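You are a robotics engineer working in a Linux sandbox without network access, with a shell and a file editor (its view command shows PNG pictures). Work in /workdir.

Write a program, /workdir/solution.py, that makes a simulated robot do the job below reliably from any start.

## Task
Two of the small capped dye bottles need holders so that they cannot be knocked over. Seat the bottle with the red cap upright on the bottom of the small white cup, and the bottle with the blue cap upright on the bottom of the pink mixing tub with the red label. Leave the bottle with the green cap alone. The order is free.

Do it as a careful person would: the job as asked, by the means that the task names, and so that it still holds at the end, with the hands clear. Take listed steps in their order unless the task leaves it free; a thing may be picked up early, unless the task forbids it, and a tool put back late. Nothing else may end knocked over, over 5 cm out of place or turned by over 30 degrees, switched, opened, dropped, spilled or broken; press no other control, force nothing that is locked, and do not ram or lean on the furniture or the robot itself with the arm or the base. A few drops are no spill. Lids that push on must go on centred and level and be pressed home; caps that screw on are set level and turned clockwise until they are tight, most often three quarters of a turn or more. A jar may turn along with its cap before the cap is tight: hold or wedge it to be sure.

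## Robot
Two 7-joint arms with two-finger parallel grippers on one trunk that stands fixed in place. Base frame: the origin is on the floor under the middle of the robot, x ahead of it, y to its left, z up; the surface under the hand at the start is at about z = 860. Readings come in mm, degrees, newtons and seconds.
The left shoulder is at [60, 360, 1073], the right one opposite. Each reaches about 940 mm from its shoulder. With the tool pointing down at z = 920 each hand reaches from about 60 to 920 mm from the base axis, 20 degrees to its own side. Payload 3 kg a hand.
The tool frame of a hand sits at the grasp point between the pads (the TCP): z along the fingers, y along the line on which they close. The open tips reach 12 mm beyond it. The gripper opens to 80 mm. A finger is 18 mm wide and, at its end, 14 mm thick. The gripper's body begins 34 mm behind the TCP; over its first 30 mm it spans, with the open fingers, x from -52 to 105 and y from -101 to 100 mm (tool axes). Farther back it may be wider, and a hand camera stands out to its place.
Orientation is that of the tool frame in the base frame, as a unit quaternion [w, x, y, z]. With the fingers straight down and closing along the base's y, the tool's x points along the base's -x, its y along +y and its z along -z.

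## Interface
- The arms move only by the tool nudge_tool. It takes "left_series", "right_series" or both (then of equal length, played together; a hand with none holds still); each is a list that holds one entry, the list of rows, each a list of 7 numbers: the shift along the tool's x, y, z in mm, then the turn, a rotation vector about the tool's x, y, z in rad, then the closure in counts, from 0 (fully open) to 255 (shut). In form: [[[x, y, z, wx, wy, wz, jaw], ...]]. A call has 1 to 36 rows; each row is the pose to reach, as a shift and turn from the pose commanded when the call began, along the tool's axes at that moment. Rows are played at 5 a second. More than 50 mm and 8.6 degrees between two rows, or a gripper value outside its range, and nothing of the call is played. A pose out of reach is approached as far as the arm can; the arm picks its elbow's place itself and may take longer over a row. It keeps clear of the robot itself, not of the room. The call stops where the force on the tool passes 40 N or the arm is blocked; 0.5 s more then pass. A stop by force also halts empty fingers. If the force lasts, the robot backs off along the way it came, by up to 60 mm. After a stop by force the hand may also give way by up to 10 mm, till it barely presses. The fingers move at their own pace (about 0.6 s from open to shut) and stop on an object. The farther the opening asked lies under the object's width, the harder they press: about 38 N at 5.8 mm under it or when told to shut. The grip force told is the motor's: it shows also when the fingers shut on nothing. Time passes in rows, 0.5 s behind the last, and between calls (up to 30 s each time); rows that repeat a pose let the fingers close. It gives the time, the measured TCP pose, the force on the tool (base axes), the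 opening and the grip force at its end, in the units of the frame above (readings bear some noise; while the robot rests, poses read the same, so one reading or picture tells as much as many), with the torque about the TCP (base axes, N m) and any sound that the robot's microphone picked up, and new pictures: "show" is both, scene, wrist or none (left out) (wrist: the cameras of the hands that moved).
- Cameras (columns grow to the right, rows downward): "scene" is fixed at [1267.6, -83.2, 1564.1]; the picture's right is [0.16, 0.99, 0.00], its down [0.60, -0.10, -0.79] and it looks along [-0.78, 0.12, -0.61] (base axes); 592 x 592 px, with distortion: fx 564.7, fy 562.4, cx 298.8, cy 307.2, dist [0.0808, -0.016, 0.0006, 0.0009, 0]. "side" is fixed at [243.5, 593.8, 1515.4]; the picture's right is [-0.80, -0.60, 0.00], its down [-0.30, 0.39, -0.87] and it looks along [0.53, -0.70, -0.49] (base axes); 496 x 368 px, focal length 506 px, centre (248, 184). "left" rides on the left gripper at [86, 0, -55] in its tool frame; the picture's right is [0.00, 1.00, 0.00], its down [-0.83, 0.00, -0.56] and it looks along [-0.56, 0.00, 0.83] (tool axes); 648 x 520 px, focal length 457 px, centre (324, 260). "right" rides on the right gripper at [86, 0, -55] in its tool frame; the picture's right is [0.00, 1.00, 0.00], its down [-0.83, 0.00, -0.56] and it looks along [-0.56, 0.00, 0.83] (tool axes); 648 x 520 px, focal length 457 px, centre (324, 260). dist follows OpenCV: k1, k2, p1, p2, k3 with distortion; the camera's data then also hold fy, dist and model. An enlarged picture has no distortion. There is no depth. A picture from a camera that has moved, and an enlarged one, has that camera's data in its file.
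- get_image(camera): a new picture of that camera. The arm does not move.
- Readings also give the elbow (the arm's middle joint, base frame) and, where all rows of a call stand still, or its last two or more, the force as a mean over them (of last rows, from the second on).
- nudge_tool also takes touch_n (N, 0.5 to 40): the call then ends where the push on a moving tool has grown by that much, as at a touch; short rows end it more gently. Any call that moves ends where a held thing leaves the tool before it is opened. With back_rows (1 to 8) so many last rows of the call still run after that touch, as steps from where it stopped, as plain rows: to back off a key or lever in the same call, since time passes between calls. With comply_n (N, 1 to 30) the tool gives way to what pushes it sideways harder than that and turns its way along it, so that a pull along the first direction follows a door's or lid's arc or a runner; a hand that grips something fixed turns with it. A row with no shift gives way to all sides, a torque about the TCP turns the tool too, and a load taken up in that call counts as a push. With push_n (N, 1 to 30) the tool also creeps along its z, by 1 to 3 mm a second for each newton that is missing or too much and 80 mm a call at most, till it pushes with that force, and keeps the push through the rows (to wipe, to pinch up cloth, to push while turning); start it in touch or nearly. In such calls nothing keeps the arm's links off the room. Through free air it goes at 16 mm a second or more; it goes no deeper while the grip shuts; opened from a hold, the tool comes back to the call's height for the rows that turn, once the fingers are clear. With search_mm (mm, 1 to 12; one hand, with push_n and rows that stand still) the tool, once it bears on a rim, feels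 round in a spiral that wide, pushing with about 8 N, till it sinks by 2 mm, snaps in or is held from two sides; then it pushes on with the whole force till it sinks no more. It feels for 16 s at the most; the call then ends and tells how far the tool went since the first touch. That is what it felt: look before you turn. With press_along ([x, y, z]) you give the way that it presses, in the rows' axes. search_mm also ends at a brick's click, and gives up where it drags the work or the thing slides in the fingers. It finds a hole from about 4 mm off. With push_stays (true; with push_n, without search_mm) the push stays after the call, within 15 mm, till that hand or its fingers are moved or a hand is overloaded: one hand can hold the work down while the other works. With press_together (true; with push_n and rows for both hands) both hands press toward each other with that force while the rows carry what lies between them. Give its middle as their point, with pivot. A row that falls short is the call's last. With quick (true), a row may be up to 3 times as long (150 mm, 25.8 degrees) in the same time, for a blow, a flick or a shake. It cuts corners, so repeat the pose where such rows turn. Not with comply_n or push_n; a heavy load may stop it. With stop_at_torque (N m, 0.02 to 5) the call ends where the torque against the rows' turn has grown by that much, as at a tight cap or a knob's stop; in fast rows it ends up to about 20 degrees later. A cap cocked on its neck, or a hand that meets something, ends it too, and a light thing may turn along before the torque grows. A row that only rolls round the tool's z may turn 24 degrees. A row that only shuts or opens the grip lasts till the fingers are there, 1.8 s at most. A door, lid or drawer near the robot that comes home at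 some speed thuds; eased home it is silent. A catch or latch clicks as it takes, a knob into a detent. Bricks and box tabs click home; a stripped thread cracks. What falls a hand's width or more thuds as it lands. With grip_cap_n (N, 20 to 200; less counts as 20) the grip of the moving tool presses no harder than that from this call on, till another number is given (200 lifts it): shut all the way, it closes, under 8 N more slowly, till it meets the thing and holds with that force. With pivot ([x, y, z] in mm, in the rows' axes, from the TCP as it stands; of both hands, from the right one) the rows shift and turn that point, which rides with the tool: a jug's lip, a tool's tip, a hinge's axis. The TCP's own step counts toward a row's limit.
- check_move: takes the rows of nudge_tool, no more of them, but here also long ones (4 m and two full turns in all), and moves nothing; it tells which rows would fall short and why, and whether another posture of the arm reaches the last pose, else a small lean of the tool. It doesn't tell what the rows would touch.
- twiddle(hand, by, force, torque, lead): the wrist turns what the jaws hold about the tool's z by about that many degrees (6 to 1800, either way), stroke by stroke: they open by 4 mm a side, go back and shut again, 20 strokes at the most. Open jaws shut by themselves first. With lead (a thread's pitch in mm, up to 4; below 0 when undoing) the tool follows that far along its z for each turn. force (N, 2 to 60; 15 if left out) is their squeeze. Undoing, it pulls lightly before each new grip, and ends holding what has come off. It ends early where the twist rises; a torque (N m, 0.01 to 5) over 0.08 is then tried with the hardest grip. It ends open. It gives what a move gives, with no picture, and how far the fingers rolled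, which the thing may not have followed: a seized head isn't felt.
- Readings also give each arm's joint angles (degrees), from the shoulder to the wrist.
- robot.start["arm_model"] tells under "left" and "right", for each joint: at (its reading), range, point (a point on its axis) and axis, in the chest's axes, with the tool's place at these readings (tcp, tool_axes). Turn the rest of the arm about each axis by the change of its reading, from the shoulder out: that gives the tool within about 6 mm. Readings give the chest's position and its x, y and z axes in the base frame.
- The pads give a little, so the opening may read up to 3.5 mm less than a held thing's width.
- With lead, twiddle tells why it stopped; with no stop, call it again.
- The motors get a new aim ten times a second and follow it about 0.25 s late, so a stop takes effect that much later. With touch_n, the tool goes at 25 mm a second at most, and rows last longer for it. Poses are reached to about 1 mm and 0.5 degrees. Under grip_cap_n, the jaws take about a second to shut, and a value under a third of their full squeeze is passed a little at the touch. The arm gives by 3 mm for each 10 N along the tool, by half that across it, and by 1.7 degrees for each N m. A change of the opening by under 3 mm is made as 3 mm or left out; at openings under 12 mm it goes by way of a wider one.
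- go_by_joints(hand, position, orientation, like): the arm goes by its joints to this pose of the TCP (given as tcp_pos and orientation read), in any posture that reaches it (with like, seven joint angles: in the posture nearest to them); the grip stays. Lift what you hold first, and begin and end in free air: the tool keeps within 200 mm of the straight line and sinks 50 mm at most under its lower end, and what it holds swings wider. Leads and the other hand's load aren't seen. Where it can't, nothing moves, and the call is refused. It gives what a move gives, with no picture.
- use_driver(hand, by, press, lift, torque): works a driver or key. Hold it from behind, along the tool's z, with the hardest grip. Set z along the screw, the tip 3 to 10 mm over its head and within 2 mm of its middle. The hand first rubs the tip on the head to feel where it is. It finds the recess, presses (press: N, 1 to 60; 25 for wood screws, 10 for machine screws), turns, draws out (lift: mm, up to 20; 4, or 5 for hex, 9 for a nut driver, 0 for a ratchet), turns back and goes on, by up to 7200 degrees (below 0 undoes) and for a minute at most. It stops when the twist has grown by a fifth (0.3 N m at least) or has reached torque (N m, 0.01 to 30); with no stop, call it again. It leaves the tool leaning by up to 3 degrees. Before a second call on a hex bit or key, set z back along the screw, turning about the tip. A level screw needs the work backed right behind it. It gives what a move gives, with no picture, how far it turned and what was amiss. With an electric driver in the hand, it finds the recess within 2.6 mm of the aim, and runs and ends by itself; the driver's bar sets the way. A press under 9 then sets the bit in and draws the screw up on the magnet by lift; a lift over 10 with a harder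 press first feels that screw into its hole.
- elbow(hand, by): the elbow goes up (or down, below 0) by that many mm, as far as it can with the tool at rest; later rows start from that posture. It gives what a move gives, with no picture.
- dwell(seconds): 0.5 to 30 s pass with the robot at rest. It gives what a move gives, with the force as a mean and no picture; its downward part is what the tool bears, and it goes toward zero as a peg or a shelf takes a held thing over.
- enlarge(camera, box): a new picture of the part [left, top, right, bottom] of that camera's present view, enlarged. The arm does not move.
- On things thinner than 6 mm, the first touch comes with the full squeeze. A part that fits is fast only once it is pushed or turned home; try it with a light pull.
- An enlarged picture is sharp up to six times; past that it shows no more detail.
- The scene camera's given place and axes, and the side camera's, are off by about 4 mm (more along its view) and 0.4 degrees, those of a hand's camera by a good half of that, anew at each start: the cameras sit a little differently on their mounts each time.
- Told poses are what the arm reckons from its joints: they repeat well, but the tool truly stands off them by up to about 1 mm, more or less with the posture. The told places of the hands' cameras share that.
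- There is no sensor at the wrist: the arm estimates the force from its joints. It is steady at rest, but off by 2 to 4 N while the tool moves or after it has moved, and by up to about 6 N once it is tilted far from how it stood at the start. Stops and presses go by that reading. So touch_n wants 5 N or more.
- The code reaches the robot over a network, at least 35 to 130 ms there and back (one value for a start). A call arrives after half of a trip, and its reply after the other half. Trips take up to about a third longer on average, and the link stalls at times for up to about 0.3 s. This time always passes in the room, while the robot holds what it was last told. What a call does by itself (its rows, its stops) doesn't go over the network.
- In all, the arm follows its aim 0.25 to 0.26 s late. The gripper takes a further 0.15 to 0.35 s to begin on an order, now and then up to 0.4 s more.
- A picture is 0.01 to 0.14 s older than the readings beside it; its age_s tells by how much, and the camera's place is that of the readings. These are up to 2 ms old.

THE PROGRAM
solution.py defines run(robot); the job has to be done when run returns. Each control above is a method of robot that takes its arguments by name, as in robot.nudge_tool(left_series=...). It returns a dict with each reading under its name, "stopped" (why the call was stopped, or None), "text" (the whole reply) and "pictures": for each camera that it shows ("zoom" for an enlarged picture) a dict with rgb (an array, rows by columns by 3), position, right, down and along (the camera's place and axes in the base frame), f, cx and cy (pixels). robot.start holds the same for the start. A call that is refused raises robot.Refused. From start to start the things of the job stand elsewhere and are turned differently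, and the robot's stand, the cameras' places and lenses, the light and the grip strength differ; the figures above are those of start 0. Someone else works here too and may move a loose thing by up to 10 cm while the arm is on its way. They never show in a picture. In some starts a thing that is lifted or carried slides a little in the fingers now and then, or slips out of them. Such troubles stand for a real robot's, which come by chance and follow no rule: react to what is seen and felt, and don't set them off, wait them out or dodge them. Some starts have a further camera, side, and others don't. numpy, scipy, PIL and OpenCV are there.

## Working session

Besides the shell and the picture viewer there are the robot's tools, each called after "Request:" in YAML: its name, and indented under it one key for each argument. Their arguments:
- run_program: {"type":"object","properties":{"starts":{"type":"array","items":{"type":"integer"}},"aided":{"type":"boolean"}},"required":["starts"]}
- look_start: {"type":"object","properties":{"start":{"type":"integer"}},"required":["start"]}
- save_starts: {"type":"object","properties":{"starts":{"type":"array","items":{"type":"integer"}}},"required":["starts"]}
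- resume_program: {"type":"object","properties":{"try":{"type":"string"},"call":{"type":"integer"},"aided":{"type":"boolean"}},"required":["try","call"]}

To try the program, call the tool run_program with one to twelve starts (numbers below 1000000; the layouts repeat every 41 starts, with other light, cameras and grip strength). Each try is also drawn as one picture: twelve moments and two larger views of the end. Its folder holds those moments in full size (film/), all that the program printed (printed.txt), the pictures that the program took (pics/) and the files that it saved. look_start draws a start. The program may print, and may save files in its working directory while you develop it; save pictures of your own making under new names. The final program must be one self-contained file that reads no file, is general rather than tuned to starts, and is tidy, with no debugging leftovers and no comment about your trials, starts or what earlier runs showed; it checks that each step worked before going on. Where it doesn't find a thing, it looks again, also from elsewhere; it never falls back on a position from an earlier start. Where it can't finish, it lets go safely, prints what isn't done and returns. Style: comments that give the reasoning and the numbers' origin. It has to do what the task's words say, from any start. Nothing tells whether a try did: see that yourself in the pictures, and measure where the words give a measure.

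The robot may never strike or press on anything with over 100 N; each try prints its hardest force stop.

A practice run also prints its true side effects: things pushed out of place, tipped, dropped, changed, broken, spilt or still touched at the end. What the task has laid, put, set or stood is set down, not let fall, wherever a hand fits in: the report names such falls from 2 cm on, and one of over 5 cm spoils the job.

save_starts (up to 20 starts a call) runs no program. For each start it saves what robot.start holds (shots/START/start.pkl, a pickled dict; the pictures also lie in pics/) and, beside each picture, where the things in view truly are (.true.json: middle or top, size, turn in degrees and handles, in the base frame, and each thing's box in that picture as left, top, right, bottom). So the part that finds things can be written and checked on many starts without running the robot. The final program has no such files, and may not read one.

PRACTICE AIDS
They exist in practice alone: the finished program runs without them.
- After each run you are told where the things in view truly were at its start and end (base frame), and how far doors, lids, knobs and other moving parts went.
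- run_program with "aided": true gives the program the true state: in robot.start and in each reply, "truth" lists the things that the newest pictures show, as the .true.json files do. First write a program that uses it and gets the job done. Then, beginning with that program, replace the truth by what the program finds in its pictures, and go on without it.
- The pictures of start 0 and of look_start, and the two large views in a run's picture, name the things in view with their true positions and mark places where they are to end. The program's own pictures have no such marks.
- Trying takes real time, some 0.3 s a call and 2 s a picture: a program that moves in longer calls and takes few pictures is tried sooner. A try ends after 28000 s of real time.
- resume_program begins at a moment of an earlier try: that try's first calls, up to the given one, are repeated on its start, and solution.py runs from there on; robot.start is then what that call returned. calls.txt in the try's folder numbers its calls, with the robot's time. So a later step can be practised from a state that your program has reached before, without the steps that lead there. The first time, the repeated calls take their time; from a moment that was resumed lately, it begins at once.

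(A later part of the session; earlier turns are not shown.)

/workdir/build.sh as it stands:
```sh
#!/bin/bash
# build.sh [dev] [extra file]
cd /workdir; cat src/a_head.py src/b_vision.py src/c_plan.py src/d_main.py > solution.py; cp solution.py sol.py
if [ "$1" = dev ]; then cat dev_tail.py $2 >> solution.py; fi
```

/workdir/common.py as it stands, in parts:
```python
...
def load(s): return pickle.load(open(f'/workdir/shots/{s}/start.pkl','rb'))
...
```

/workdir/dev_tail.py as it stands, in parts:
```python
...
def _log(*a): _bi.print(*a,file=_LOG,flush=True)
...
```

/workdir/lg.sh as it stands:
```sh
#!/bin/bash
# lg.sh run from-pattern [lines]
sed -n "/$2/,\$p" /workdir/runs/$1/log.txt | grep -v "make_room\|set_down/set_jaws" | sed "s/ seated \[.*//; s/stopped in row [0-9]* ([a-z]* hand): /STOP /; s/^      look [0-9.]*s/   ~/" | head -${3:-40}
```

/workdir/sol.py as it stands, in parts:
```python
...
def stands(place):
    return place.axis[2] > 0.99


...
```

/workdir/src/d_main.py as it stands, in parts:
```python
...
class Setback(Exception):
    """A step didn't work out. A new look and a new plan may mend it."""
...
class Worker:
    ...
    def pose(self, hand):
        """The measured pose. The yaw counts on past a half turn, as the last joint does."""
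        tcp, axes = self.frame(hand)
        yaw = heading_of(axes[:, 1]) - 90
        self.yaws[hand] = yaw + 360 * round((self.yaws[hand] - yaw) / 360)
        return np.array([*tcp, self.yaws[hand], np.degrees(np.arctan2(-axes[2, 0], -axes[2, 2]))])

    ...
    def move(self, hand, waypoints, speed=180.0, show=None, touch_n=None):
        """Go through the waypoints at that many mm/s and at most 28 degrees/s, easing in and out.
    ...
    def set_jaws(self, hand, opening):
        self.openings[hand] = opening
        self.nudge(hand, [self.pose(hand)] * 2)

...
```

Request:
run_program:
  starts: [26,27,28,29,41,42,43,44,45,46,47,48]
  aided: true

```text
start 26: the program ran to its end; ended at 75 s after 25 calls; force stops 0; side effects: none; picture: runs/011_start26/film.png
truly, at the start (base frame, mm): cherry dye bottle middle [673.0, 187.0, 902.0], turned 158.0 degrees; mixing cup middle [790.0, 268.0, 900.0], turned -18.0 degrees; ocean dye bottle middle [721.0, 120.0, 902.0], turned -10.0 degrees; stained mixing tub middle [745.0, -21.0, 918.0], turned -71.0 degrees; moss dye bottle middle [750.0, -180.0, 902.0], turned -90.0 degrees
truly, at the end (base frame, mm): cherry dye bottle middle [789.0, 267.0, 906.0], turned 166.0 degrees; mixing cup middle [790.0, 268.0, 900.0], turned -18.0 degrees; ocean dye bottle middle [744.0, -20.0, 906.0], turned -9.0 degrees; stained mixing tub middle [745.0, -21.0, 918.0], turned -71.0 degrees
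truly, parts that move: frets drawer slides from 0 (shut) to 320 (open) mm: 0 at the start, 0 to 0 on the way, 0 at the end; nuts drawer slides from 0 (shut) to 320 (open) mm: 0 at the start, 0 to 0 on the way, 0 at the end; bridges drawer slides from 0 (shut) to 320 (open) mm: 0 at the start, 0 to 0 on the way, 0 at the end; knobs drawer slides from 0 (shut) to 320 (open) mm: 0 at the start, 0 to 0 on the way, 0 at the end
Both bottles stand upright in their holders.

start 27: the program ran to its end; ended at 79 s after 25 calls; force stops 0; side effects: none; picture: runs/011_start27/film.png
truly, at the start (base frame, mm): cherry dye bottle middle [846.0, -76.0, 902.0], turned 3.0 degrees; mixing cup middle [629.0, 105.0, 900.0], turned 93.0 degrees; ocean dye bottle middle [720.0, 49.0, 902.0], turned -77.0 degrees; stained mixing tub middle [702.0, -193.0, 918.0], turned -167.0 degrees; moss dye bottle middle [749.0, -370.0, 902.0], turned -90.0 degrees
truly, at the end (base frame, mm): cherry dye bottle middle [628.0, 105.0, 906.0], turned 33.0 degrees; mixing cup middle [629.0, 105.0, 900.0], turned 93.0 degrees; ocean dye bottle middle [702.0, -194.0, 906.0], turned -94.0 degrees; stained mixing tub middle [702.0, -193.0, 918.0], turned -167.0 degrees
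truly, parts that move: frets drawer slides from 0 (shut) to 320 (open) mm: 0 at the start, 0 to 0 on the way, 0 at the end; bridges drawer slides from 0 (shut) to 320 (open) mm: 0 at the start, 0 to 0 on the way, 0 at the end; thickness gauge zero button slides from 0 (shut) to 4 (open) mm: -0 at the start, -0 to -0 on the way, -0 at the end; branding press die slides from 0 (shut) to 22 (open) mm: 0 at the start, 0 to 0 on the way, 0 at the end; branding press sliding table slides from 0 (shut) to 140 (open) mm: 0 at the start, 0 to 0 on the way, 0 at the end; gauge plunger slides from 0 (shut) to 70 (open) mm: -0 at the start, -0 to -0 on the way, -0 at the end; nuts drawer slides from 0 (shut) to 320 (open) mm: 0 at the start, 0 to 0 on the way, 0 at the end
Both bottles stand upright in their holders.

start 28: the program ran to its end; ended at 201 s after 65 calls; force stops 0; side effects: none; picture: runs/011_start28/film.png
truly, at the start (base frame, mm): cherry dye bottle middle [737.0, 156.0, 902.0], turned 88.0 degrees; mixing cup middle [805.0, 73.0, 900.0], turned -155.0 degrees; ocean dye bottle middle [655.0, -108.0, 902.0], turned 36.0 degrees; stained mixing tub middle [790.0, -239.0, 918.0], turned -92.0 degrees
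truly, at the end (base frame, mm): cherry dye bottle middle [804.0, 73.0, 906.0], turned 85.0 degrees; mixing cup middle [805.0, 73.0, 900.0], turned -155.0 degrees; ocean dye bottle middle [790.0, -239.0, 906.0], turned -56.0 degrees; stained mixing tub middle [790.0, -239.0, 918.0], turned -92.0 degrees
truly, parts that move: nuts drawer slides from 0 (shut) to 320 (open) mm: 0 at the start, 0 to 0 on the way, 0 at the end; frets drawer slides from 0 (shut) to 320 (open) mm: 0 at the start, 0 to 0 on the way, 0 at the end; knobs drawer slides from 0 (shut) to 320 (open) mm: 0 at the start, 0 to 0 on the way, 0 at the end; bridges drawer slides from 0 (shut) to 320 (open) mm: 0 at the start, 0 to 0 on the way, 0 at the end; branding press switch turns from 0 (shut) to 44 (open) degrees: -0 at the start, -0 to -0 on the way, -0 at the end; branding press die slides from 0 (shut) to 22 (open) mm: 0 at the start, 0 to 0 on the way, 0 at the end; branding press sliding table slides from 0 (shut) to 140 (open) mm: 0 at the start, 0 to 0 on the way, 0 at the end
Setback with the blue bottle: it slipped out of the fingers.
blue stand right 72 55 0
Setback with the blue bottle: it slipped out of the fingers.
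blue stand right 72 55 0
Setback with the blue bottle: it slipped out of the fingers.
blue stand right 72 55 0
Setback with the blue bottle: it slipped out of the fingers.
blue stand right 72 55 0
solution.py:1055: RuntimeWarning: invalid value encountered in arccos
  tcp,ax=self.frame(self.load[0]); t_=_T[self.load[1]]; o.append(f"err {_r(tcp+ax@(self.hold.foot+42.5*a)-t_['centre'],1)} tilt {np.degrees(np.arccos((ax@a)[2])):.0f}/{t_['tilt']}")
Both bottles stand upright in their holders.

start 29: the program ran to its end; ended at 87 s after 27 calls; force stops 0; side effects: none; picture: runs/011_start29/film.png
truly, at the start (base frame, mm): cherry dye bottle middle [645.0, -90.0, 902.0], turned -158.0 degrees; mixing cup middle [700.0, 266.0, 900.0], turned 147.0 degrees; ocean dye bottle middle [813.0, -350.0, 902.0], turned 23.0 degrees; stained mixing tub middle [703.0, -299.0, 918.0], turned -66.0 degrees
truly, at the end (base frame, mm): cherry dye bottle middle [701.0, 266.0, 906.0], turned -129.0 degrees; mixing cup middle [700.0, 266.0, 900.0], turned 147.0 degrees; ocean dye bottle middle [709.0, -376.0, 906.0], turned 56.0 degrees; stained mixing tub middle [708.0, -376.0, 918.0], turned -66.0 degrees
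truly, parts that move: frets drawer slides from 0 (shut) to 320 (open) mm: 0 at the start, 0 to 0 on the way, 0 at the end; bridges drawer slides from 0 (shut) to 320 (open) mm: 0 at the start, 0 to 0 on the way, 0 at the end; knobs drawer slides from 0 (shut) to 320 (open) mm: 0 at the start, 0 to 0 on the way, 0 at the end
Both bottles stand upright in their holders.

start 41: the program ran to its end; ended at 85 s after 26 calls; force stops 0; side effects: none; picture: runs/011_start41/film.png
truly, at the start (base frame, mm): cherry dye bottle middle [781.0, -20.0, 902.0], turned -161.0 degrees; mixing cup middle [674.0, 97.0, 900.0], turned -166.0 degrees; ocean dye bottle middle [828.0, 84.0, 902.0], turned 89.0 degrees; stained mixing tub middle [664.0, -143.0, 918.0], turned 62.0 degrees; moss dye bottle middle [700.0, -277.0, 902.0], turned -90.0 degrees
truly, at the end (base frame, mm): cherry dye bottle middle [675.0, 95.0, 906.0], turned -154.0 degrees; mixing cup middle [674.0, 97.0, 900.0], turned -166.0 degrees; ocean dye bottle middle [664.0, -142.0, 906.0], turned 71.0 degrees; stained mixing tub middle [664.0, -143.0, 918.0], turned 62.0 degrees
truly, parts that move: frets drawer slides from 0 (shut) to 320 (open) mm: 0 at the start, 0 to 0 on the way, 0 at the end; bridges drawer slides from 0 (shut) to 320 (open) mm: 0 at the start, 0 to 0 on the way, 0 at the end; branding press die slides from 0 (shut) to 22 (open) mm: 0 at the start, 0 to 0 on the way, 0 at the end; branding press sliding table slides from 0 (shut) to 140 (open) mm: 0 at the start, 0 to 0 on the way, 0 at the end; nuts drawer slides from 0 (shut) to 320 (open) mm: 0 at the start, 0 to 0 on the way, 0 at the end; branding press switch turns from 0 (shut) to 44 (open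) degrees: -0 at the start, -0 to -0 on the way, -0 at the end; tuners drawer slides from 0 (shut) to 320 (open) mm: 0 at the start, 0 to 0 on the way, 0 at the end
Both bottles stand upright in their holders.

start 42: the program ran to its end; ended at 83 s after 26 calls; force stops 0; side effects: none; picture: runs/011_start42/film.png
truly, at the start (base frame, mm): cherry dye bottle middle [720.0, 229.0, 902.0], turned 36.0 degrees; mixing cup middle [754.0, 543.0, 900.0], turned -122.0 degrees; ocean dye bottle middle [844.0, -36.0, 902.0], turned -39.0 degrees; stained mixing tub middle [690.0, -111.0, 918.0], turned 92.0 degrees; moss dye bottle middle [750.0, -287.0, 902.0], turned -90.0 degrees
truly, at the end (base frame, mm): cherry dye bottle middle [755.0, 540.0, 906.0], turned 62.0 degrees; mixing cup middle [755.0, 542.0, 900.0], turned -122.0 degrees; ocean dye bottle middle [688.0, -118.0, 906.0], turned 3.0 degrees; stained mixing tub middle [689.0, -112.0, 918.0], turned 93.0 degrees
truly, parts that move: nuts drawer slides from 0 (shut) to 320 (open) mm: 0 at the start, 0 to 0 on the way, 0 at the end; frets drawer slides from 0 (shut) to 320 (open) mm: 0 at the start, 0 to 0 on the way, 0 at the end; knobs drawer slides from 0 (shut) to 320 (open) mm: 0 at the start, 0 to 0 on the way, 0 at the end; bridges drawer slides from 0 (shut) to 320 (open) mm: 0 at the start, 0 to 0 on the way, 0 at the end; branding press die slides from 0 (shut) to 22 (open) mm: 0 at the start, 0 to 0 on the way, 0 at the end; branding press sliding table slides from 0 (shut) to 140 (open) mm: 0 at the start, 0 to 0 on the way, 0 at the end
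Both bottles stand upright in their holders.

start 43: the program ran to its end; ended at 83 s after 26 calls; force stops 0; side effects: none; picture: runs/011_start43/film.png
truly, at the start (base frame, mm): cherry dye bottle middle [631.0, 94.0, 902.0], turned -110.0 degrees; mixing cup middle [672.0, 224.0, 900.0], turned 31.0 degrees; ocean dye bottle middle [709.0, -9.0, 902.0], turned -126.0 degrees; stained mixing tub middle [708.0, -382.0, 918.0], turned 64.0 degrees; radius sanding block middle [885.0, -160.0, 875.0], turned -10.0 degrees; dry rosewood bridge middle [840.0, -340.0, 867.0], turned -93.0 degrees
truly, at the end (base frame, mm): cherry dye bottle middle [672.0, 224.0, 906.0], turned -73.0 degrees; mixing cup middle [672.0, 224.0, 900.0], turned 31.0 degrees; ocean dye bottle middle [708.0, -383.0, 906.0], turned -157.0 degrees; stained mixing tub middle [708.0, -382.0, 918.0], turned 64.0 degrees
truly, parts that move: frets drawer slides from 0 (shut) to 320 (open) mm: 0 at the start, 0 to 0 on the way, 0 at the end; bridges drawer slides from 0 (shut) to 320 (open) mm: 0 at the start, 0 to 0 on the way, 0 at the end; knobs drawer slides from 0 (shut) to 320 (open) mm: 0 at the start, 0 to 0 on the way, 0 at the end
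Both bottles stand upright in their holders.

start 44: the program ran to its end; ended at 77 s after 25 calls; force stops 0; side effects: none; picture: runs/011_start44/film.png
truly, at the start (base frame, mm): cherry dye bottle middle [706.0, -216.0, 902.0], turned -14.0 degrees; mixing cup middle [730.0, -45.0, 900.0], turned 6.0 degrees; ocean dye bottle middle [767.0, -240.0, 902.0], turned 88.0 degrees; stained mixing tub middle [785.0, -407.0, 918.0], turned -111.0 degrees; moss dye bottle middle [700.0, -571.0, 902.0], turned -90.0 degrees
truly, at the end (base frame, mm): cherry dye bottle middle [729.0, -47.0, 906.0], turned -1.0 degrees; mixing cup middle [730.0, -45.0, 900.0], turned 6.0 degrees; ocean dye bottle middle [776.0, -408.0, 906.0], turned 50.0 degrees; stained mixing tub middle [785.0, -407.0, 918.0], turned -111.0 degrees
truly, parts that move: frets drawer slides from 0 (shut) to 320 (open) mm: 0 at the start, 0 to 0 on the way, 0 at the end; bridges drawer slides from 0 (shut) to 320 (open) mm: 0 at the start, 0 to 0 on the way, 0 at the end; nuts drawer slides from 0 (shut) to 320 (open) mm: 0 at the start, 0 to 0 on the way, 0 at the end
solution.py:1055: RuntimeWarning: invalid value encountered in arccos
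  tcp,ax=self.frame(self.load[0]); t_=_T[self.load[1]]; o.append(f"err {_r(tcp+ax@(self.hold.foot+42.5*a)-t_['centre'],1)} tilt {np.degrees(np.arccos((ax@a)[2])):.0f}/{t_['tilt']}")
Both bottles stand upright in their holders.

start 45: the program ran to its end; ended at 82 s after 26 calls; force stops 0; side effects: none; picture: runs/011_start45/film.png
truly, at the start (base frame, mm): cherry dye bottle middle [745.0, -35.0, 902.0], turned 128.0 degrees; mixing cup middle [724.0, 256.0, 900.0], turned -88.0 degrees; ocean dye bottle middle [619.0, -201.0, 902.0], turned -40.0 degrees; stained mixing tub middle [796.0, -150.0, 918.0], turned 9.0 degrees; moss dye bottle middle [647.0, -420.0, 902.0], turned -90.0 degrees
truly, at the end (base frame, mm): cherry dye bottle middle [724.0, 255.0, 906.0], turned 152.0 degrees; mixing cup middle [724.0, 256.0, 900.0], turned -88.0 degrees; ocean dye bottle middle [796.0, -149.0, 906.0], turned -40.0 degrees; stained mixing tub middle [796.0, -150.0, 918.0], turned 9.0 degrees
truly, parts that move: frets drawer slides from 0 (shut) to 320 (open) mm: 0 at the start, 0 to 0 on the way, 0 at the end; bridges drawer slides from 0 (shut) to 320 (open) mm: 0 at the start, 0 to 0 on the way, 0 at the end; knobs drawer slides from 0 (shut) to 320 (open) mm: 0 at the start, 0 to 0 on the way, 0 at the end; tuners drawer slides from 0 (shut) to 320 (open) mm: 0 at the start, 0 to 0 on the way, 0 at the end
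Both bottles stand upright in their holders.

start 46: the program ran to its end; ended at 117 s after 37 calls; force stops 0; side effects: none; picture: runs/011_start46/film.png
truly, at the start (base frame, mm): cherry dye bottle middle [807.0, 29.0, 902.0], turned 17.0 degrees; mixing cup middle [709.0, 431.0, 900.0], turned 170.0 degrees; ocean dye bottle middle [888.0, -51.0, 902.0], turned -117.0 degrees; stained mixing tub middle [753.0, -222.0, 918.0], turned -108.0 degrees; moss dye bottle middle [750.0, -372.0, 902.0], turned -90.0 degrees
truly, at the end (base frame, mm): cherry dye bottle middle [707.0, 430.0, 906.0], turned 47.0 degrees; mixing cup middle [709.0, 431.0, 900.0], turned 170.0 degrees; ocean dye bottle middle [753.0, -222.0, 906.0], turned -125.0 degrees; stained mixing tub middle [753.0, -222.0, 918.0], turned -109.0 degrees
truly, parts that move: frets drawer slides from 0 (shut) to 320 (open) mm: 0 at the start, 0 to 0 on the way, 0 at the end; bridges drawer slides from 0 (shut) to 320 (open) mm: 0 at the start, 0 to 0 on the way, 0 at the end; nuts drawer slides from 0 (shut) to 320 (open) mm: 0 at the start, 0 to 0 on the way, 0 at the end; knobs drawer slides from 0 (shut) to 320 (open) mm: 0 at the start, 0 to 0 on the way, 0 at the end; branding press die slides from 0 (shut) to 22 (open) mm: 0 at the start, 0 to 0 on the way, 0 at the end; branding press sliding table slides from 0 (shut) to 140 (open) mm: 0 at the start, 0 to 0 on the way, 0 at the end; branding press switch turns from 0 (shut) to 44 (open) degrees: -0 at the start, -0 to -0 on the way, -0 at the end; branding press lever turns from 0 (shut) to 80 (open) degrees: -0 at the start, -0 to -0 on the way, -0 at the end
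blue stand right 72 30 0
Both bottles stand upright in their holders.

start 47: the program ran to its end; ended at 85 s after 26 calls; force stops 0; side effects: none; picture: runs/011_start47/film.png
truly, at the start (base frame, mm): cherry dye bottle middle [718.0, -102.0, 902.0], turned 52.0 degrees; mixing cup middle [826.0, 19.0, 900.0], turned 56.0 degrees; ocean dye bottle middle [746.0, -220.0, 902.0], turned 75.0 degrees; stained mixing tub middle [808.0, -509.0, 918.0], turned 80.0 degrees
truly, at the end (base frame, mm): cherry dye bottle middle [825.0, 18.0, 906.0], turned 63.0 degrees; mixing cup middle [826.0, 19.0, 900.0], turned 56.0 degrees; ocean dye bottle middle [807.0, -511.0, 906.0], turned 53.0 degrees; stained mixing tub middle [808.0, -509.0, 918.0], turned 80.0 degrees
truly, parts that move: frets drawer slides from 0 (shut) to 320 (open) mm: 0 at the start, 0 to 0 on the way, 0 at the end; bridges drawer slides from 0 (shut) to 320 (open) mm: 0 at the start, 0 to 0 on the way, 0 at the end; nuts drawer slides from 0 (shut) to 320 (open) mm: 0 at the start, 0 to 0 on the way, 0 at the end; branding press sliding table slides from 0 (shut) to 140 (open) mm: 0 at the start, 0 to 0 on the way, 0 at the end; branding press die slides from 0 (shut) to 22 (open) mm: 0 at the start, 0 to 0 on the way, 0 at the end
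Both bottles stand upright in their holders.

start 48: the program ran to its end; ended at 79 s after 25 calls; force stops 0; side effects: none; picture: runs/011_start48/film.png
truly, at the start (base frame, mm): cherry dye bottle middle [784.0, 160.0, 902.0], turned -155.0 degrees; mixing cup middle [748.0, 444.0, 900.0], turned -150.0 degrees; ocean dye bottle middle [744.0, 98.0, 902.0], turned 179.0 degrees; stained mixing tub middle [661.0, -58.0, 918.0], turned 2.0 degrees; moss dye bottle middle [700.0, -206.0, 902.0], turned -90.0 degrees
truly, at the end (base frame, mm): cherry dye bottle middle [752.0, 443.0, 906.0], turned -154.0 degrees; mixing cup middle [749.0, 443.0, 900.0], turned -150.0 degrees; ocean dye bottle middle [661.0, -57.0, 906.0], turned 150.0 degrees; stained mixing tub middle [661.0, -58.0, 918.0], turned 1.0 degrees
truly, parts that move: frets drawer slides from 0 (shut) to 320 (open) mm: 0 at the start, 0 to 0 on the way, 0 at the end; bridges drawer slides from 0 (shut) to 320 (open) mm: 0 at the start, 0 to 0 on the way, 0 at the end; branding press switch turns from 0 (shut) to 44 (open) degrees: -0 at the start, -0 to -0 on the way, -0 at the end; branding press die slides from 0 (shut) to 22 (open) mm: 0 at the start, 0 to 0 on the way, 0 at the end; knobs drawer slides from 0 (shut) to 320 (open) mm: 0 at the start, 0 to 0 on the way, 0 at the end; branding press sliding table slides from 0 (shut) to 140 (open) mm: 0 at the start, 0 to 0 on the way, 0 at the end
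Both bottles stand upright in their holders.
```

```bash
cd /workdir && ./lg.sh 011_start28 "MOVE blue" 70 | cut -c1-190; echo; ./lg.sh 011_start44 "MOVE blue" 20| cut -c1-190; echo; ./lg.sh 011_start42 "MOVE blue" 20| cut -c1-190; echo; ./lg.sh 011_start29 "MOVE blue" 24| cut -c1-190
```

```text
MOVE blue seat right cost 0 st 77 ang 0 skew 0 [655, -107, 941, 23, 0] [789, -240, 945, 9, 0] 0.4s
  48.8 n14 r8 pick right [655, -107, 1006, 23, 0] w40.0 F0.6 
   ~ blue e1.1/2
  53.2 n15 r9 pick right [654, -109, 941, 23, 0] w40.0 F0.8 
   ~ blue e0.9/2
  54.5 n16 r- pick/set_jaws right [654, -109, 941, 23, 0] w22.4 F1.0 
  56.7 n17 r10 pick/rise right [654, -109, 1059, 23, 0] w0.0 F-1.4 STOP the held thing left the tool;
PRINT Setback with the blue bottle: it slipped out of the fingers.
  58.1 n18 r- withdraw/rise right [654, -109, 1076, 23, 0] w0.0 F-0.9 
  59.9 n19 r11 find right [581, -140, 1149, 23, 0] w80.0 F1.5 
   ~ cup e0.4/3, tub e2.3/6, blue e1.9/8 NEW[634, -61] lying 108
MOVE blue stand right cost 31 st 72 ang 55 skew 0 [624, -30, 877, 108, -39] [693, -61, 934, 25, 55] 1.7s
  67.6 n20 r12 pick right [624, -30, 942, 108, -39] w40.0 F1.7 
   ~ blue e0.4/4
  71.9 n21 r13 pick right [625, -31, 877, 109, -39] w40.0 F1.4 
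   ~ blue e1.2/2
  73.0 n22 r- pick/set_jaws right [625, -31, 877, 109, -39] w25.2 F1.4 
  74.5 n23 r14 pick/rise right [625, -31, 936, 109, -39] w0.0 F0.0 STOP the held thing left the tool;
PRINT Setback with the blue bottle: it slipped out of the fingers.
  77.3 n24 r- withdraw/rise right [625, -31, 1075, 109, -39] w0.0 F-0.5 
  81.4 n25 r15 find right [556, -72, 1150, 30, 0] w80.0 F0.3 
   ~ cup e0.4/3, blue e1.7/8 NEW[632, -58] lying 106
MOVE blue stand right cost 31 st 72 ang 55 skew 0 [623, -27, 877, 106, -39] [693, -61, 934, 25, 55] 1.7s
  89.0 n26 r16 pick right [623, -28, 942, 106, -39] w39.8 F1.6 
   ~ blue e1.6/4
  93.4 n27 r17 pick right [626, -28, 876, 107, -39] w39.8 F1.0 
   ~ blue e0.9/2
  95.1 n28 r- pick/set_jaws right [626, -28, 876, 107, -39] w25.6 F1.0 
  96.4 n29 r18 pick/rise right [627, -28, 928, 107, -39] w0.0 F1.3 STOP the held thing left the tool;
PRINT Setback with the blue bottle: it slipped out of the fingers.
  99.4 n30 r- withdraw/rise right [626, -28, 1076, 107, -39] w0.0 F0.7 
 103.5 n31 r19 find right [558, -69, 1149, 31, 0] w80.0 F1.2 
   ~ cup e0.4/3, blue e1.8/8 NEW[632, -58] lying 104
MOVE blue stand right cost 30 st 72 ang 55 skew 0 [625, -26, 877, 104, -39] [693, -61, 934, 25, 55] 2.3s
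 111.7 n32 r20 pick right [623, -27, 942, 103, -39] w40.0 F-0.2 
   ~ blue e1.1/4
 116.2 n33 r21 pick right [627, -26, 877, 104, -39] w40.0 F0.6 
   ~ blue e1.1/2
 117.9 n34 r- pick/set_jaws right [627, -26, 877, 104, -39] w25.4 F0.6 
 119.5 n35 r22 pick/rise right [627, -26, 951, 104, -39] w0.0 F0.6 STOP the held thing left the tool;
PRINT Setback with the blue bottle: it slipped out of the fingers.
 122.1 n36 r- withdraw/rise right [627, -27, 1074, 104, -39] w0.0 F-0.7 
 126.1 n37 r23 find right [558, -67, 1150, 30, 0] w79.8 F0.3 
   ~ cup e0.4/3, blue e2.0/8 NEW[626, -42] lying 104
MOVE blue stand right cost 30 st 72 ang 55 skew 0 [618, -11, 877, 104, -39] [693, -61, 934, 25, 55] 1.7s
 133.5 n38 r24 pick right [619, -11, 943, 104, -39] w39.8 F1.2 
   ~ blue e1.2/4
 137.9 n39 r25 pick right [621, -12, 877, 104, -39] w39.8 F2.0 
   ~ blue e0.6/2
 139.2 n40 r- pick/set_jaws right [621, -12, 877, 104, -39] w25.6 F2.0 
 142.8 n41 r26 pick/rise right [621, -12, 1075, 104, -39] w25.2 F-1.5 
   ~ HOLD st 71.0 x 2.1 ang 55.0, err [-0.9, 1.5, 0.2] tilt 94/94
 148.3 n42 r27 carry right [692, -62, 1075, 26, 55] w25.2 F0.7 
   ~ cup e0.4/3, HOLD st 71.0 x 2.1 ang 55.0, err [-0.7, 0.4, 1.9] tilt 0/1
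 155.2 n43 r- set_down right [692, -62, 945, 25, 55] w25.2 F2.2 
 157.5 n44 r- set_down right [692, -62, 935, 25, 55] w25.2 F3.6 STOP the force on the tool changed
 161.9 n46 r28 set_down/rise right [692, -62, 1075, 25, 55] w40.0 F1.9 
   ~ cup e0.4/3
 165.2 n47 r29 find right [624, -94, 1150, 25, 0] w80.0 F0.1 
   ~ cup e0.4/3, tub e2.0/8, blue e0.9/5 NEW[698, -61]
MOVE blue seat right cost 0 st 77 ang 0 skew 0 [698, -61, 941, 25, 0] [788, -240, 945, 9, 0] 0.4s
 168.7 n48 r30 pick right [699, -61, 1006, 25, 0] w40.0 F-0.9 
   ~ blue e1.2/3
 172.9 n49 r31 pick right [697, -62, 941, 25, 0] w40.0 F1.4 
   ~ blue e1.0/2
 174.5 n50 r- pick/set_jaws right [697, -62, 941, 25, 0] w24.2 F1.8 
 177.2 n51 r32 pick/rise right [698, -61, 1075, 25, 0] w24.2 F0.6 
   ~ cup e0.4/3, HOLD st 76.9 x 1.0 ang 0.0, err [0.5, 0.1, 0.5] tilt nan/1
 180.5 n52 r33 carry right [788, -240, 1075, 9, 0] w23.8 F-0.2 
   ~ tub e0.5/3, HOLD st 76.9 x 1.0 ang 0.0, err [0.7, -0.2, 0.4] tilt 0/0

MOVE blue seat right cost 1 st 77 ang 0 skew 0 [765, -240, 941, 35, 0] [782, -406, 945, -4, 0] 0.3s
  45.1 n13 r8 pick right [766, -240, 1006, 35, 0] w40.2 F1.3 
   ~ blue e2.1/3
  49.3 n14 r9 pick right [765, -240, 941, 35, 0] w40.2 F1.1 
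   ~ blue e0.7/2
  51.0 n15 r- pick/set_jaws right [765, -240, 941, 35, 0] w22.8 F1.2 
  53.8 n16 r10 pick/rise right [764, -241, 1075, 35, 0] w22.8 F-0.9 
   ~ cup e1.8/3, HOLD st 77.2 x 1.2 ang 0.0, err [-0.5, 0.1, 0.3] tilt 0/1
  56.6 n17 r11 carry right [780, -406, 1074, -3, 0] w22.8 F-0.4 
   ~ tub e1.3/3, HOLD st 78.0 x 1.2 ang -6.0, err [3.2, 1.2, -0.3] tilt 6/0
  63.1 n18 r- set_down right [784, -408, 958, -4, -6] w22.8 F-0.2 
  65.5 n19 r- set_down right [783, -408, 946, -4, -6] w22.8 F1.4 
  70.3 n21 r12 set_down/rise right [784, -408, 1075, -4, -6] w30.8 F0.2 
   ~ tub e0.7/3
  73.7 n22 r13 survey right [521, -280, 1331, 0, 0] w79.8 F1.1 
   ~ cup e1.8/3, tub e0.7/3, green e2.8/9
  77.2 n23 r14 survey left [520, 280, 1330, 0, 0] w80.1 F0.1 
   ~ cup e1.8/3
PRINT Both bottles stand upright in their holders.

MOVE blue seat right cost 13 st 78 ang 18 skew 0 [848, -45, 942, -8, 18] [688, -113, 950, 21, 18] 0.2s
  50.8 n14 r8 pick right [846, -46, 1006, -8, 18] w40.1 F-0.1 
   ~ blue e1.6/2 NEW[844, -38]
  55.1 n15 r9 pick right [842, -37, 942, -8, 18] w40.1 F-0.5 
   ~ blue e2.6/2
  56.8 n16 r- pick/set_jaws right [842, -37, 943, -8, 18] w23.0 F-0.1 
  59.6 n17 r10 pick/rise right [830, -42, 1074, -8, 18] w22.6 F-1.6 
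   ~ HOLD st 78.6 x 2.3 ang 18.0, err [2.5, 1.4, 1.4] tilt 0/4
  62.3 n18 r11 carry right [686, -114, 1074, 21, 18] w21.4 F-1.1 
   ~ tub e1.7/3, HOLD st 81.8 x 2.3 ang 17.5, err [2.3, 2.4, -0.8] tilt 1/3
  68.5 n19 r- set_down right [687, -113, 962, 21, 18] w21.4 F-1.4 
  71.0 n20 r- set_down right [687, -114, 950, 22, 17] w21.4 F-1.1 
  75.6 n22 r12 set_down/rise right [687, -114, 1075, 22, 17] w31.2 F-0.6 
   ~ tub e2.1/3
  78.8 n23 r13 survey right [520, -279, 1330, 0, 0] w79.9 F-1.3 
   ~ tub e2.1/3, green e3.1/11
  82.5 n24 r14 survey left [519, 280, 1331, 0, 0] w79.9 F0.7 
   ~ cup e1.9/3
PRINT Both bottles stand upright in their holders.

MOVE blue seat right cost 4 st 78 ang -6 skew 0 [813, -350, 942, 16, -6] [703, -299, 946, 5, -6] 0.3s
  51.9 n14 r8 pick right [813, -350, 1007, 16, -6] w40.0 F-0.7 
   ~ blue e0.4/3
  56.2 n15 r9 pick right [814, -350, 942, 16, -6] w40.0 F0.4 
   ~ 
  58.0 n16 r- pick/set_jaws right [814, -350, 942, 16, -6] w22.7 F0.4 
  60.8 n17 r10 pick/rise right [809, -349, 1075, 16, -6] w22.7 F-1.3 
   ~ HOLD st 77.6 x -0.2 ang -6.0, err [0.3, -0.1, 0.1] tilt 0/1
  63.2 n18 r11 carry right [703, -299, 1075, 6, -6] w22.7 F-1.7 
   ~ tub e0.9/3 NEW[709, -376], HOLD st 77.6 x -0.2 ang -6.0, err [-0.4, 0.1, 0.3] tilt 0/0
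  66.6 n19 r12 carry right [709, -376, 1075, 49, -6] w22.7 F-0.9 
   ~ tub e1.3/3, green e0.3/5, HOLD st 77.6 x -0.2 ang -6.0, err [0.0, -0.1, -0.2] tilt 0/1
  73.0 n20 r- set_down right [710, -375, 957, 48, -6] w22.7 F-1.0 
  75.4 n21 r- set_down right [710, -374, 946, 48, -6] w22.7 F1.8 
  80.2 n23 r13 set_down/rise right [709, -375, 1075, 49, -6] w30.5 F0.7 
   ~ tub e1.6/3, green e0.5/5
  83.5 n24 r14 survey right [521, -280, 1331, 0, 0] w79.9 F-1.3 
   ~ tub e1.6/3, green e0.5/5
  87.2 n25 r15 survey left [520, 280, 1331, 0, 0] w79.9 F0.2 
   ~ cup e0.4/3
PRINT Both bottles stand upright in their holders.
```

```bash
cd /workdir && cat slips.py; ls runs | tr '\n' ' '; echo; for d in runs/*; do f=$d/log.txt; [ -f $f ] || continue; n=$(grep -c "left the tool" $f); [ $n -gt 0 ] && { echo "$d: $(grep "pick/rise\|left the tool" $f | awk '{print ($0~/left the tool/)?"X"$8:"o"}' | tr '\n' ' ')"; }; done
```

```text
import glob,re,sys
for d in sorted(glob.glob(f'runs/{sys.argv[1]}_*'),key=lambda d:int(d.split('start')[1])):
    out=d.split('_')[1]+': '
    for l in open(d+'/log.txt'):
        if l.startswith('PLAN'): out+='\n   '+re.sub(r'np.float64\((-?\d+)\.\d*\)',r'\1',l.strip())+' '
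        m=re.search(r'rel \[(.*?)\] tilt (\d+)',l)
        if m: out+=f"{l.split()[0]}:{m.group(1).split()[2]}/{m.group(2)} "
        if any(k in l for k in('MOVED','LOST','LYING','SHORT','LONG','left the')) or l.startswith('{'): out+='\n      '+l.strip()[:200]+'\n      '
    print(out)
003_start0 004_start0 005_start0 005_start1 005_start2 005_start3 005_start5 005_start9 006_start10 006_start11 006_start12 006_start13 006_start14 006_start15 006_start16 006_start17 006_start4 006_start6 006_start7 006_start8 007_start11 008_start1 008_start11 008_start5 009_start0 009_start17 009_start18 009_start19 009_start20 009_start21 009_start22 009_start23 009_start24 009_start25 009_start7 009_start9 010_start24 011_start26 011_start27 011_start28 011_start29 011_start41 011_start42 011_start43 011_start44 011_start45 011_start46 011_start47 011_start48 
runs/006_start11: X[ X[-0.6 X[ 
runs/006_start17: X[ 
runs/006_start7: X[ X[ 
runs/009_start18: X1061, o o o 
runs/009_start21: o X988, X1000, o 
runs/009_start23: X987, o o 
runs/009_start9: X1003, o o o 
runs/011_start28: o X1059, X936, X928, X951, o o 
```

```bash
cd /workdir && sed -i 's/np.degrees(np.arccos((ax@a)\[2\]))/np.degrees(np.arccos(np.clip((ax@a)[2],-1,1)))/' dev_tail.py && cat > exp2.py <<'EOF'

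# ---- practice only: topple the bottle on purpose to exercise the recovery ----
_rise=Worker.rise; _D={'red':2,'blue':2}; _RNG=[]
def rise(self,hand,speed=80.0,show=None):
    if self.load and _tb.extract_stack()[-2].name=='pick' and stands(self.load.source) and _D[self.load.bottle]>0:
        if not _RNG: _RNG.append(np.random.default_rng(int(abs(self.robot.start['left_tcp_pos'][0]*1000+self.robot.start['right_tcp_pos'][1]*10))+SEED))
        g=_RNG[0]; b=self.load.bottle; _D[b]-=1; p=self.pose(hand)
        up=p+(0,0,g.uniform(85,120),0,0); self.move(hand,up,80)
        q=up+(0,0,0,g.uniform(-50,50),g.choice([-1,1])*g.uniform(10,18))
        try: self.move(hand,q,80)
        except Setback:
            if not self.load: raise
        self.load=None; self.last_seen[b]=p[:3]; self.set_jaws(hand,45.); _log('DROP',b)
        raise Setback('(test drop)')
    return _rise(self,hand,speed,show)
Worker.rise=rise
def print(*a):
    if 'test drop' not in a[0]: _bi.print(*a)
    _log('PRINT',*a)
SEED=0
EOF
./build.sh dev exp2.py
```

```text
(no output)
```

Request:
run_program:
  starts: [49,50,51,52,53,54,55,56]
  aided: true

```text
start 49: the program ran to its end; ended at 157 s after 59 calls; force stops 0; side effects: none; picture: runs/012_start49/film.png
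truly, at the start (base frame, mm): cherry dye bottle middle [684.0, -111.0, 902.0], turned 61.0 degrees; mixing cup middle [791.0, -44.0, 900.0], turned -134.0 degrees; ocean dye bottle middle [707.0, -530.0, 902.0], turned -173.0 degrees; stained mixing tub middle [748.0, -376.0, 918.0], turned 83.0 degrees
truly, at the end (base frame, mm): cherry dye bottle middle [789.0, -43.0, 906.0], turned 43.0 degrees; mixing cup middle [791.0, -44.0, 900.0], turned -135.0 degrees; ocean dye bottle middle [739.0, -377.0, 906.0], turned -159.0 degrees; stained mixing tub middle [748.0, -376.0, 918.0], turned 83.0 degrees
truly, parts that move: frets drawer slides from 0 (shut) to 320 (open) mm: 0 at the start, 0 to 0 on the way, 0 at the end; bridges drawer slides from 0 (shut) to 320 (open) mm: 0 at the start, 0 to 0 on the way, 0 at the end; branding press die slides from 0 (shut) to 22 (open) mm: 0 at the start, 0 to 0 on the way, 0 at the end; branding press sliding table slides from 0 (shut) to 140 (open) mm: 0 at the start, 0 to 0 on the way, 0 at the end; tuners drawer slides from 0 (shut) to 320 (open) mm: 0 at the start, 0 to 0 on the way, 0 at the end
Setback with the red bottle: it slipped out of the fingers.
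Both bottles stand upright in their holders.

start 50: the program ran to its end; ended at 295 s after 105 calls; force stops 0; side effects: none; picture: runs/012_start50/film.png
truly, at the start (base frame, mm): cherry dye bottle middle [883.0, 362.0, 902.0], turned -113.0 degrees; mixing cup middle [781.0, 509.0, 900.0], turned -42.0 degrees; ocean dye bottle middle [677.0, -105.0, 902.0], turned -152.0 degrees; stained mixing tub middle [863.0, -31.0, 918.0], turned -154.0 degrees
truly, at the end (base frame, mm): cherry dye bottle middle [779.0, 511.0, 906.0], turned -91.0 degrees; mixing cup middle [781.0, 509.0, 900.0], turned -42.0 degrees; ocean dye bottle middle [857.0, -35.0, 906.0], turned 68.0 degrees; stained mixing tub middle [859.0, -33.0, 918.0], turned -149.0 degrees
truly, parts that move: nuts drawer slides from 0 (shut) to 320 (open) mm: 0 at the start, 0 to 0 on the way, 0 at the end; knobs drawer slides from 0 (shut) to 320 (open) mm: 0 at the start, 0 to 0 on the way, 0 at the end; fret press ram slides from 0 (shut) to 22 (open) mm: 0 at the start, 0 to 0 on the way, 0 at the end; fret press sliding table slides from 0 (shut) to 130 (open) mm: 0 at the start, 0 to 0 on the way, 0 at the end; bench scale tare button slides from 0 (shut) to 2 (open) mm: -0 at the start, -0 to -0 on the way, -0 at the end; fret press lever turns from 0 (shut) to 80 (open) degrees: -0 at the start, -0 to -0 on the way, -0 at the end; frets drawer slides from 0 (shut) to 320 (open) mm: 0 at the start, 0 to 0 on the way, 0 at the end; bridges drawer slides from 0 (shut) to 320 (open) mm: 0 at the start, 0 to 0 on the way, 0 at the end
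Setback with the red bottle: it slipped out of the fingers.
blue lay right 25 104 0
blue stand right 72 55 0
Setback with the blue bottle: it slipped out of the fingers.
blue stand right 72 55 0
Setback with the blue bottle: it slipped out of the fingers.
blue stand right 72 55 0
Setback with the blue bottle: it slipped out of the fingers.
blue stand right 72 55 0
Both bottles stand upright in their holders.

start 51: the program ran to its end; ended at 230 s after 82 calls; force stops 0; side effects: none; picture: runs/012_start51/film.png
truly, at the start (base frame, mm): cherry dye bottle middle [759.0, 165.0, 902.0], turned -123.0 degrees; mixing cup middle [743.0, 308.0, 900.0], turned 138.0 degrees; ocean dye bottle middle [863.0, -32.0, 902.0], turned -23.0 degrees; stained mixing tub middle [799.0, -206.0, 918.0], turned -37.0 degrees
truly, at the end (base frame, mm): cherry dye bottle middle [745.0, 311.0, 906.0], turned -110.0 degrees; mixing cup middle [743.0, 308.0, 900.0], turned 138.0 degrees; ocean dye bottle middle [801.0, -206.0, 906.0], turned -48.0 degrees; stained mixing tub middle [799.0, -206.0, 918.0], turned -37.0 degrees
truly, parts that move: nuts drawer slides from 0 (shut) to 320 (open) mm: 0 at the start, 0 to 0 on the way, 0 at the end; frets drawer slides from 0 (shut) to 320 (open) mm: 0 at the start, 0 to 0 on the way, 0 at the end; knobs drawer slides from 0 (shut) to 320 (open) mm: 0 at the start, 0 to 0 on the way, 0 at the end; bridges drawer slides from 0 (shut) to 320 (open) mm: 0 at the start, 0 to 0 on the way, 0 at the end; branding press die slides from 0 (shut) to 22 (open) mm: 0 at the start, 0 to 0 on the way, 0 at the end; branding press sliding table slides from 0 (shut) to 140 (open) mm: 0 at the start, 0 to 0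 on the way, 0 at the end; branding press switch turns from 0 (shut) to 44 (open) degrees: -0 at the start, -0 to -0 on the way, -0 at the end; tuners drawer slides from 0 (shut) to 320 (open) mm: 0 at the start, 0 to 0 on the way, 0 at the end
Setback with the red bottle: it slipped out of the fingers.
blue stand right 72 25 0
blue lay right 25 114 18
blue stand right 72 55 0
Both bottles stand upright in their holders.

start 52: the program ran to its end; ended at 261 s after 92 calls; force stops 0; side effects: none; picture: runs/012_start52/film.png
truly, at the start (base frame, mm): cherry dye bottle middle [654.0, 154.0, 902.0], turned -124.0 degrees; mixing cup middle [654.0, 36.0, 900.0], turned 77.0 degrees; ocean dye bottle middle [762.0, -183.0, 902.0], turned 123.0 degrees; stained mixing tub middle [773.0, -327.0, 918.0], turned -81.0 degrees; moss dye bottle middle [700.0, -482.0, 902.0], turned -90.0 degrees
truly, at the end (base frame, mm): cherry dye bottle middle [652.0, 35.0, 906.0], turned -131.0 degrees; mixing cup middle [654.0, 36.0, 900.0], turned 77.0 degrees; ocean dye bottle middle [773.0, -331.0, 906.0], turned 63.0 degrees; stained mixing tub middle [773.0, -327.0, 918.0], turned -81.0 degrees
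truly, parts that move: frets drawer slides from 0 (shut) to 320 (open) mm: 0 at the start, 0 to 0 on the way, 0 at the end; bridges drawer slides from 0 (shut) to 320 (open) mm: 0 at the start, 0 to 0 on the way, 0 at the end; knobs drawer slides from 0 (shut) to 320 (open) mm: 0 at the start, 0 to 0 on the way, 0 at the end; plates drawer slides from 0 (shut) to 320 (open) mm: 0 at the start, 0 to 0 on the way, 0 at the end
Setback with the red bottle: it slipped out of the fingers.
Setback with the blue bottle: it slipped out of the fingers.
blue lay right 25 114 0
blue stand right 72 55 0
Setback with the blue bottle: the hand met something on its way down.
blue stand right 44 -65 -18
Setback with the blue bottle: things don't stand as they did.
blue stand right 72 55 0
Setback with the blue bottle: things don't stand as they did.
blue stand right 72 -65 0
Both bottles stand upright in their holders.

start 53: the program ran to its end; ended at 191 s after 66 calls; force stops 0; side effects: none; picture: runs/012_start53/film.png
truly, at the start (base frame, mm): cherry dye bottle middle [606.0, 276.0, 902.0], turned 75.0 degrees; mixing cup middle [766.0, 129.0, 900.0], turned -178.0 degrees; ocean dye bottle middle [608.0, 94.0, 902.0], turned 53.0 degrees; stained mixing tub middle [729.0, -480.0, 918.0], turned -169.0 degrees
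truly, at the end (base frame, mm): cherry dye bottle middle [765.0, 129.0, 906.0], turned -13.0 degrees; mixing cup middle [766.0, 129.0, 900.0], turned -178.0 degrees; ocean dye bottle middle [728.0, -480.0, 906.0], turned -51.0 degrees; stained mixing tub middle [729.0, -480.0, 918.0], turned -169.0 degrees
truly, parts that move: nuts drawer slides from 0 (shut) to 320 (open) mm: 0 at the start, 0 to 0 on the way, 0 at the end; knobs drawer slides from 0 (shut) to 320 (open) mm: 0 at the start, 0 to 0 on the way, 0 at the end; frets drawer slides from 0 (shut) to 320 (open) mm: 0 at the start, 0 to 0 on the way, 0 at the end; branding press switch turns from 0 (shut) to 44 (open) degrees: -0 at the start, -0 to -0 on the way, -0 at the end; branding press die slides from 0 (shut) to 22 (open) mm: 0 at the start, 0 to 0 on the way, 0 at the end; bridges drawer slides from 0 (shut) to 320 (open) mm: 0 at the start, 0 to 0 on the way, 0 at the end; branding press sliding table slides from 0 (shut) to 140 (open) mm: 0 at the start, 0 to 0 on the way, 0 at the end; tuners drawer slides from 0 (shut) to 320 (open) mm: 0 at the start, 0 to 0 on the way, 0 at the end
Both bottles stand upright in their holders.

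start 54: the program ran to its end; ended at 499 s after 151 calls; force stops 0; side effects: none; picture: runs/012_start54/film.png
truly, at the start (base frame, mm): cherry dye bottle middle [619.0, -52.0, 902.0], turned -168.0 degrees; mixing cup middle [694.0, 382.0, 900.0], turned -66.0 degrees; ocean dye bottle middle [733.0, -19.0, 902.0], turned 3.0 degrees; stained mixing tub middle [656.0, -286.0, 918.0], turned 109.0 degrees
truly, at the end (base frame, mm): cherry dye bottle middle [693.0, 380.0, 906.0], turned -131.0 degrees; mixing cup middle [694.0, 382.0, 900.0], turned -66.0 degrees; ocean dye bottle middle [656.0, -288.0, 906.0], turned -24.0 degrees; stained mixing tub middle [656.0, -286.0, 918.0], turned 109.0 degrees
truly, parts that move: frets drawer slides from 0 (shut) to 320 (open) mm: 0 at the start, 0 to 0 on the way, 0 at the end; bridges drawer slides from 0 (shut) to 320 (open) mm: 0 at the start, 0 to 0 on the way, 0 at the end; nuts drawer slides from 0 (shut) to 320 (open) mm: 0 at the start, 0 to 0 on the way, 0 at the end; knobs drawer slides from 0 (shut) to 320 (open) mm: 0 at the start, 0 to 0 on the way, 0 at the end; bench scale tare button slides from 0 (shut) to 2 (open) mm: -0 at the start, -0 to -0 on the way, -0 at the end; branding press sliding table slides from 0 (shut) to 140 (open) mm: 0 at the start, 0 to 0 on the way, 0 at the end; branding press die slides from 0 (shut) to 22 (open) mm: 0 at the start, 0 to 0 on the way, 0 at the end
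blue lay right 25 104 0
blue stand left 72 55 0
Setback with the blue bottle: the left hand fell short (out of reach).
blue stand left 72 55 0
Setback with the blue bottle: the left hand fell short (out of reach).
blue stand left 72 55 0
Setback with the blue bottle: it slipped out of the fingers.
blue stand left 72 65 0
Setback with the blue bottle: the left hand fell short (out of reach).
blue stand left 72 65 0
Setback with the blue bottle: it slipped out of the fingers.
blue stand left 44 -65 0
Both bottles stand upright in their holders.

start 55: the program ran to its end; ended at 340 s after 107 calls; force stops 0; side effects: dye ocean broken; picture: runs/012_start55/film.png
truly, at the start (base frame, mm): cherry dye bottle middle [699.0, 104.0, 902.0], turned 11.0 degrees; mixing cup middle [838.0, 120.0, 900.0], turned 102.0 degrees; ocean dye bottle middle [630.0, -85.0, 902.0], turned -46.0 degrees; stained mixing tub middle [789.0, -2.0, 918.0], turned 101.0 degrees; moss dye bottle middle [700.0, -303.0, 902.0], turned -90.0 degrees
truly, at the end (base frame, mm): cherry dye bottle middle [837.0, 122.0, 906.0], turned 21.0 degrees; mixing cup middle [838.0, 120.0, 900.0], turned 102.0 degrees; ocean dye bottle middle [7361.0, -55499.0, -60036.0], turned -137.0 degrees; stained mixing tub middle [789.0, -2.0, 918.0], turned 101.0 degrees; moss dye bottle middle [700.0, -303.0, 902.0], turned -90.0 degrees
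truly, parts that move: frets drawer slides from 0 (shut) to 320 (open) mm: 0 at the start, 0 to 0 on the way, 0 at the end; nuts drawer slides from 0 (shut) to 320 (open) mm: 0 at the start, 0 to 0 on the way, 0 at the end; bridges drawer slides from 0 (shut) to 320 (open) mm: 0 at the start, 0 to 0 on the way, 0 at the end; knobs drawer slides from 0 (shut) to 320 (open) mm: 0 at the start, 0 to 0 on the way, 0 at the end; branding press die slides from 0 (shut) to 22 (open) mm: 0 at the start, 0 to 0 on the way, 0 at the end; fret press sliding table slides from 0 (shut) to 130 (open) mm: 0 at the start, 0 to 0 on the way, 0 at the end; branding press sliding table slides from 0 (shut) to 140 (open) mm: 0 at the start, 0 to 0 on the way, 0 at the end
Setback with the red bottle: it slipped out of the fingers.
Not done: the blue bottle isn't in the tub; no camera shows it on the bench or upright in the tub.

start 56: the program ran to its end; ended at 191 s after 71 calls; force stops 0; side effects: none; picture: runs/012_start56/film.png
truly, at the start (base frame, mm): cherry dye bottle middle [656.0, 324.0, 902.0], turned -3.0 degrees; mixing cup middle [748.0, 510.0, 900.0], turned -153.0 degrees; ocean dye bottle middle [750.0, 156.0, 902.0], turned -60.0 degrees; stained mixing tub middle [643.0, -175.0, 918.0], turned -174.0 degrees
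truly, at the end (base frame, mm): cherry dye bottle middle [746.0, 510.0, 906.0], turned 117.0 degrees; mixing cup middle [748.0, 509.0, 900.0], turned -153.0 degrees; ocean dye bottle middle [643.0, -176.0, 906.0], turned -122.0 degrees; stained mixing tub middle [643.0, -175.0, 918.0], turned -174.0 degrees
truly, parts that move: nuts drawer slides from 0 (shut) to 320 (open) mm: 0 at the start, 0 to 0 on the way, 0 at the end; knobs drawer slides from 0 (shut) to 320 (open) mm: 0 at the start, 0 to 0 on the way, 0 at the end; bench scale tare button slides from 0 (shut) to 2 (open) mm: -0 at the start, -0 to -0 on the way, -0 at the end; frets drawer slides from 0 (shut) to 320 (open) mm: 0 at the start, 0 to 0 on the way, 0 at the end; bridges drawer slides from 0 (shut) to 320 (open) mm: 0 at the start, 0 to 0 on the way, 0 at the end; tuners drawer slides from 0 (shut) to 320 (open) mm: 0 at the start, 0 to 0 on the way, 0 at the end
red stand left 72 -65 0
Both bottles stand upright in their holders.
```

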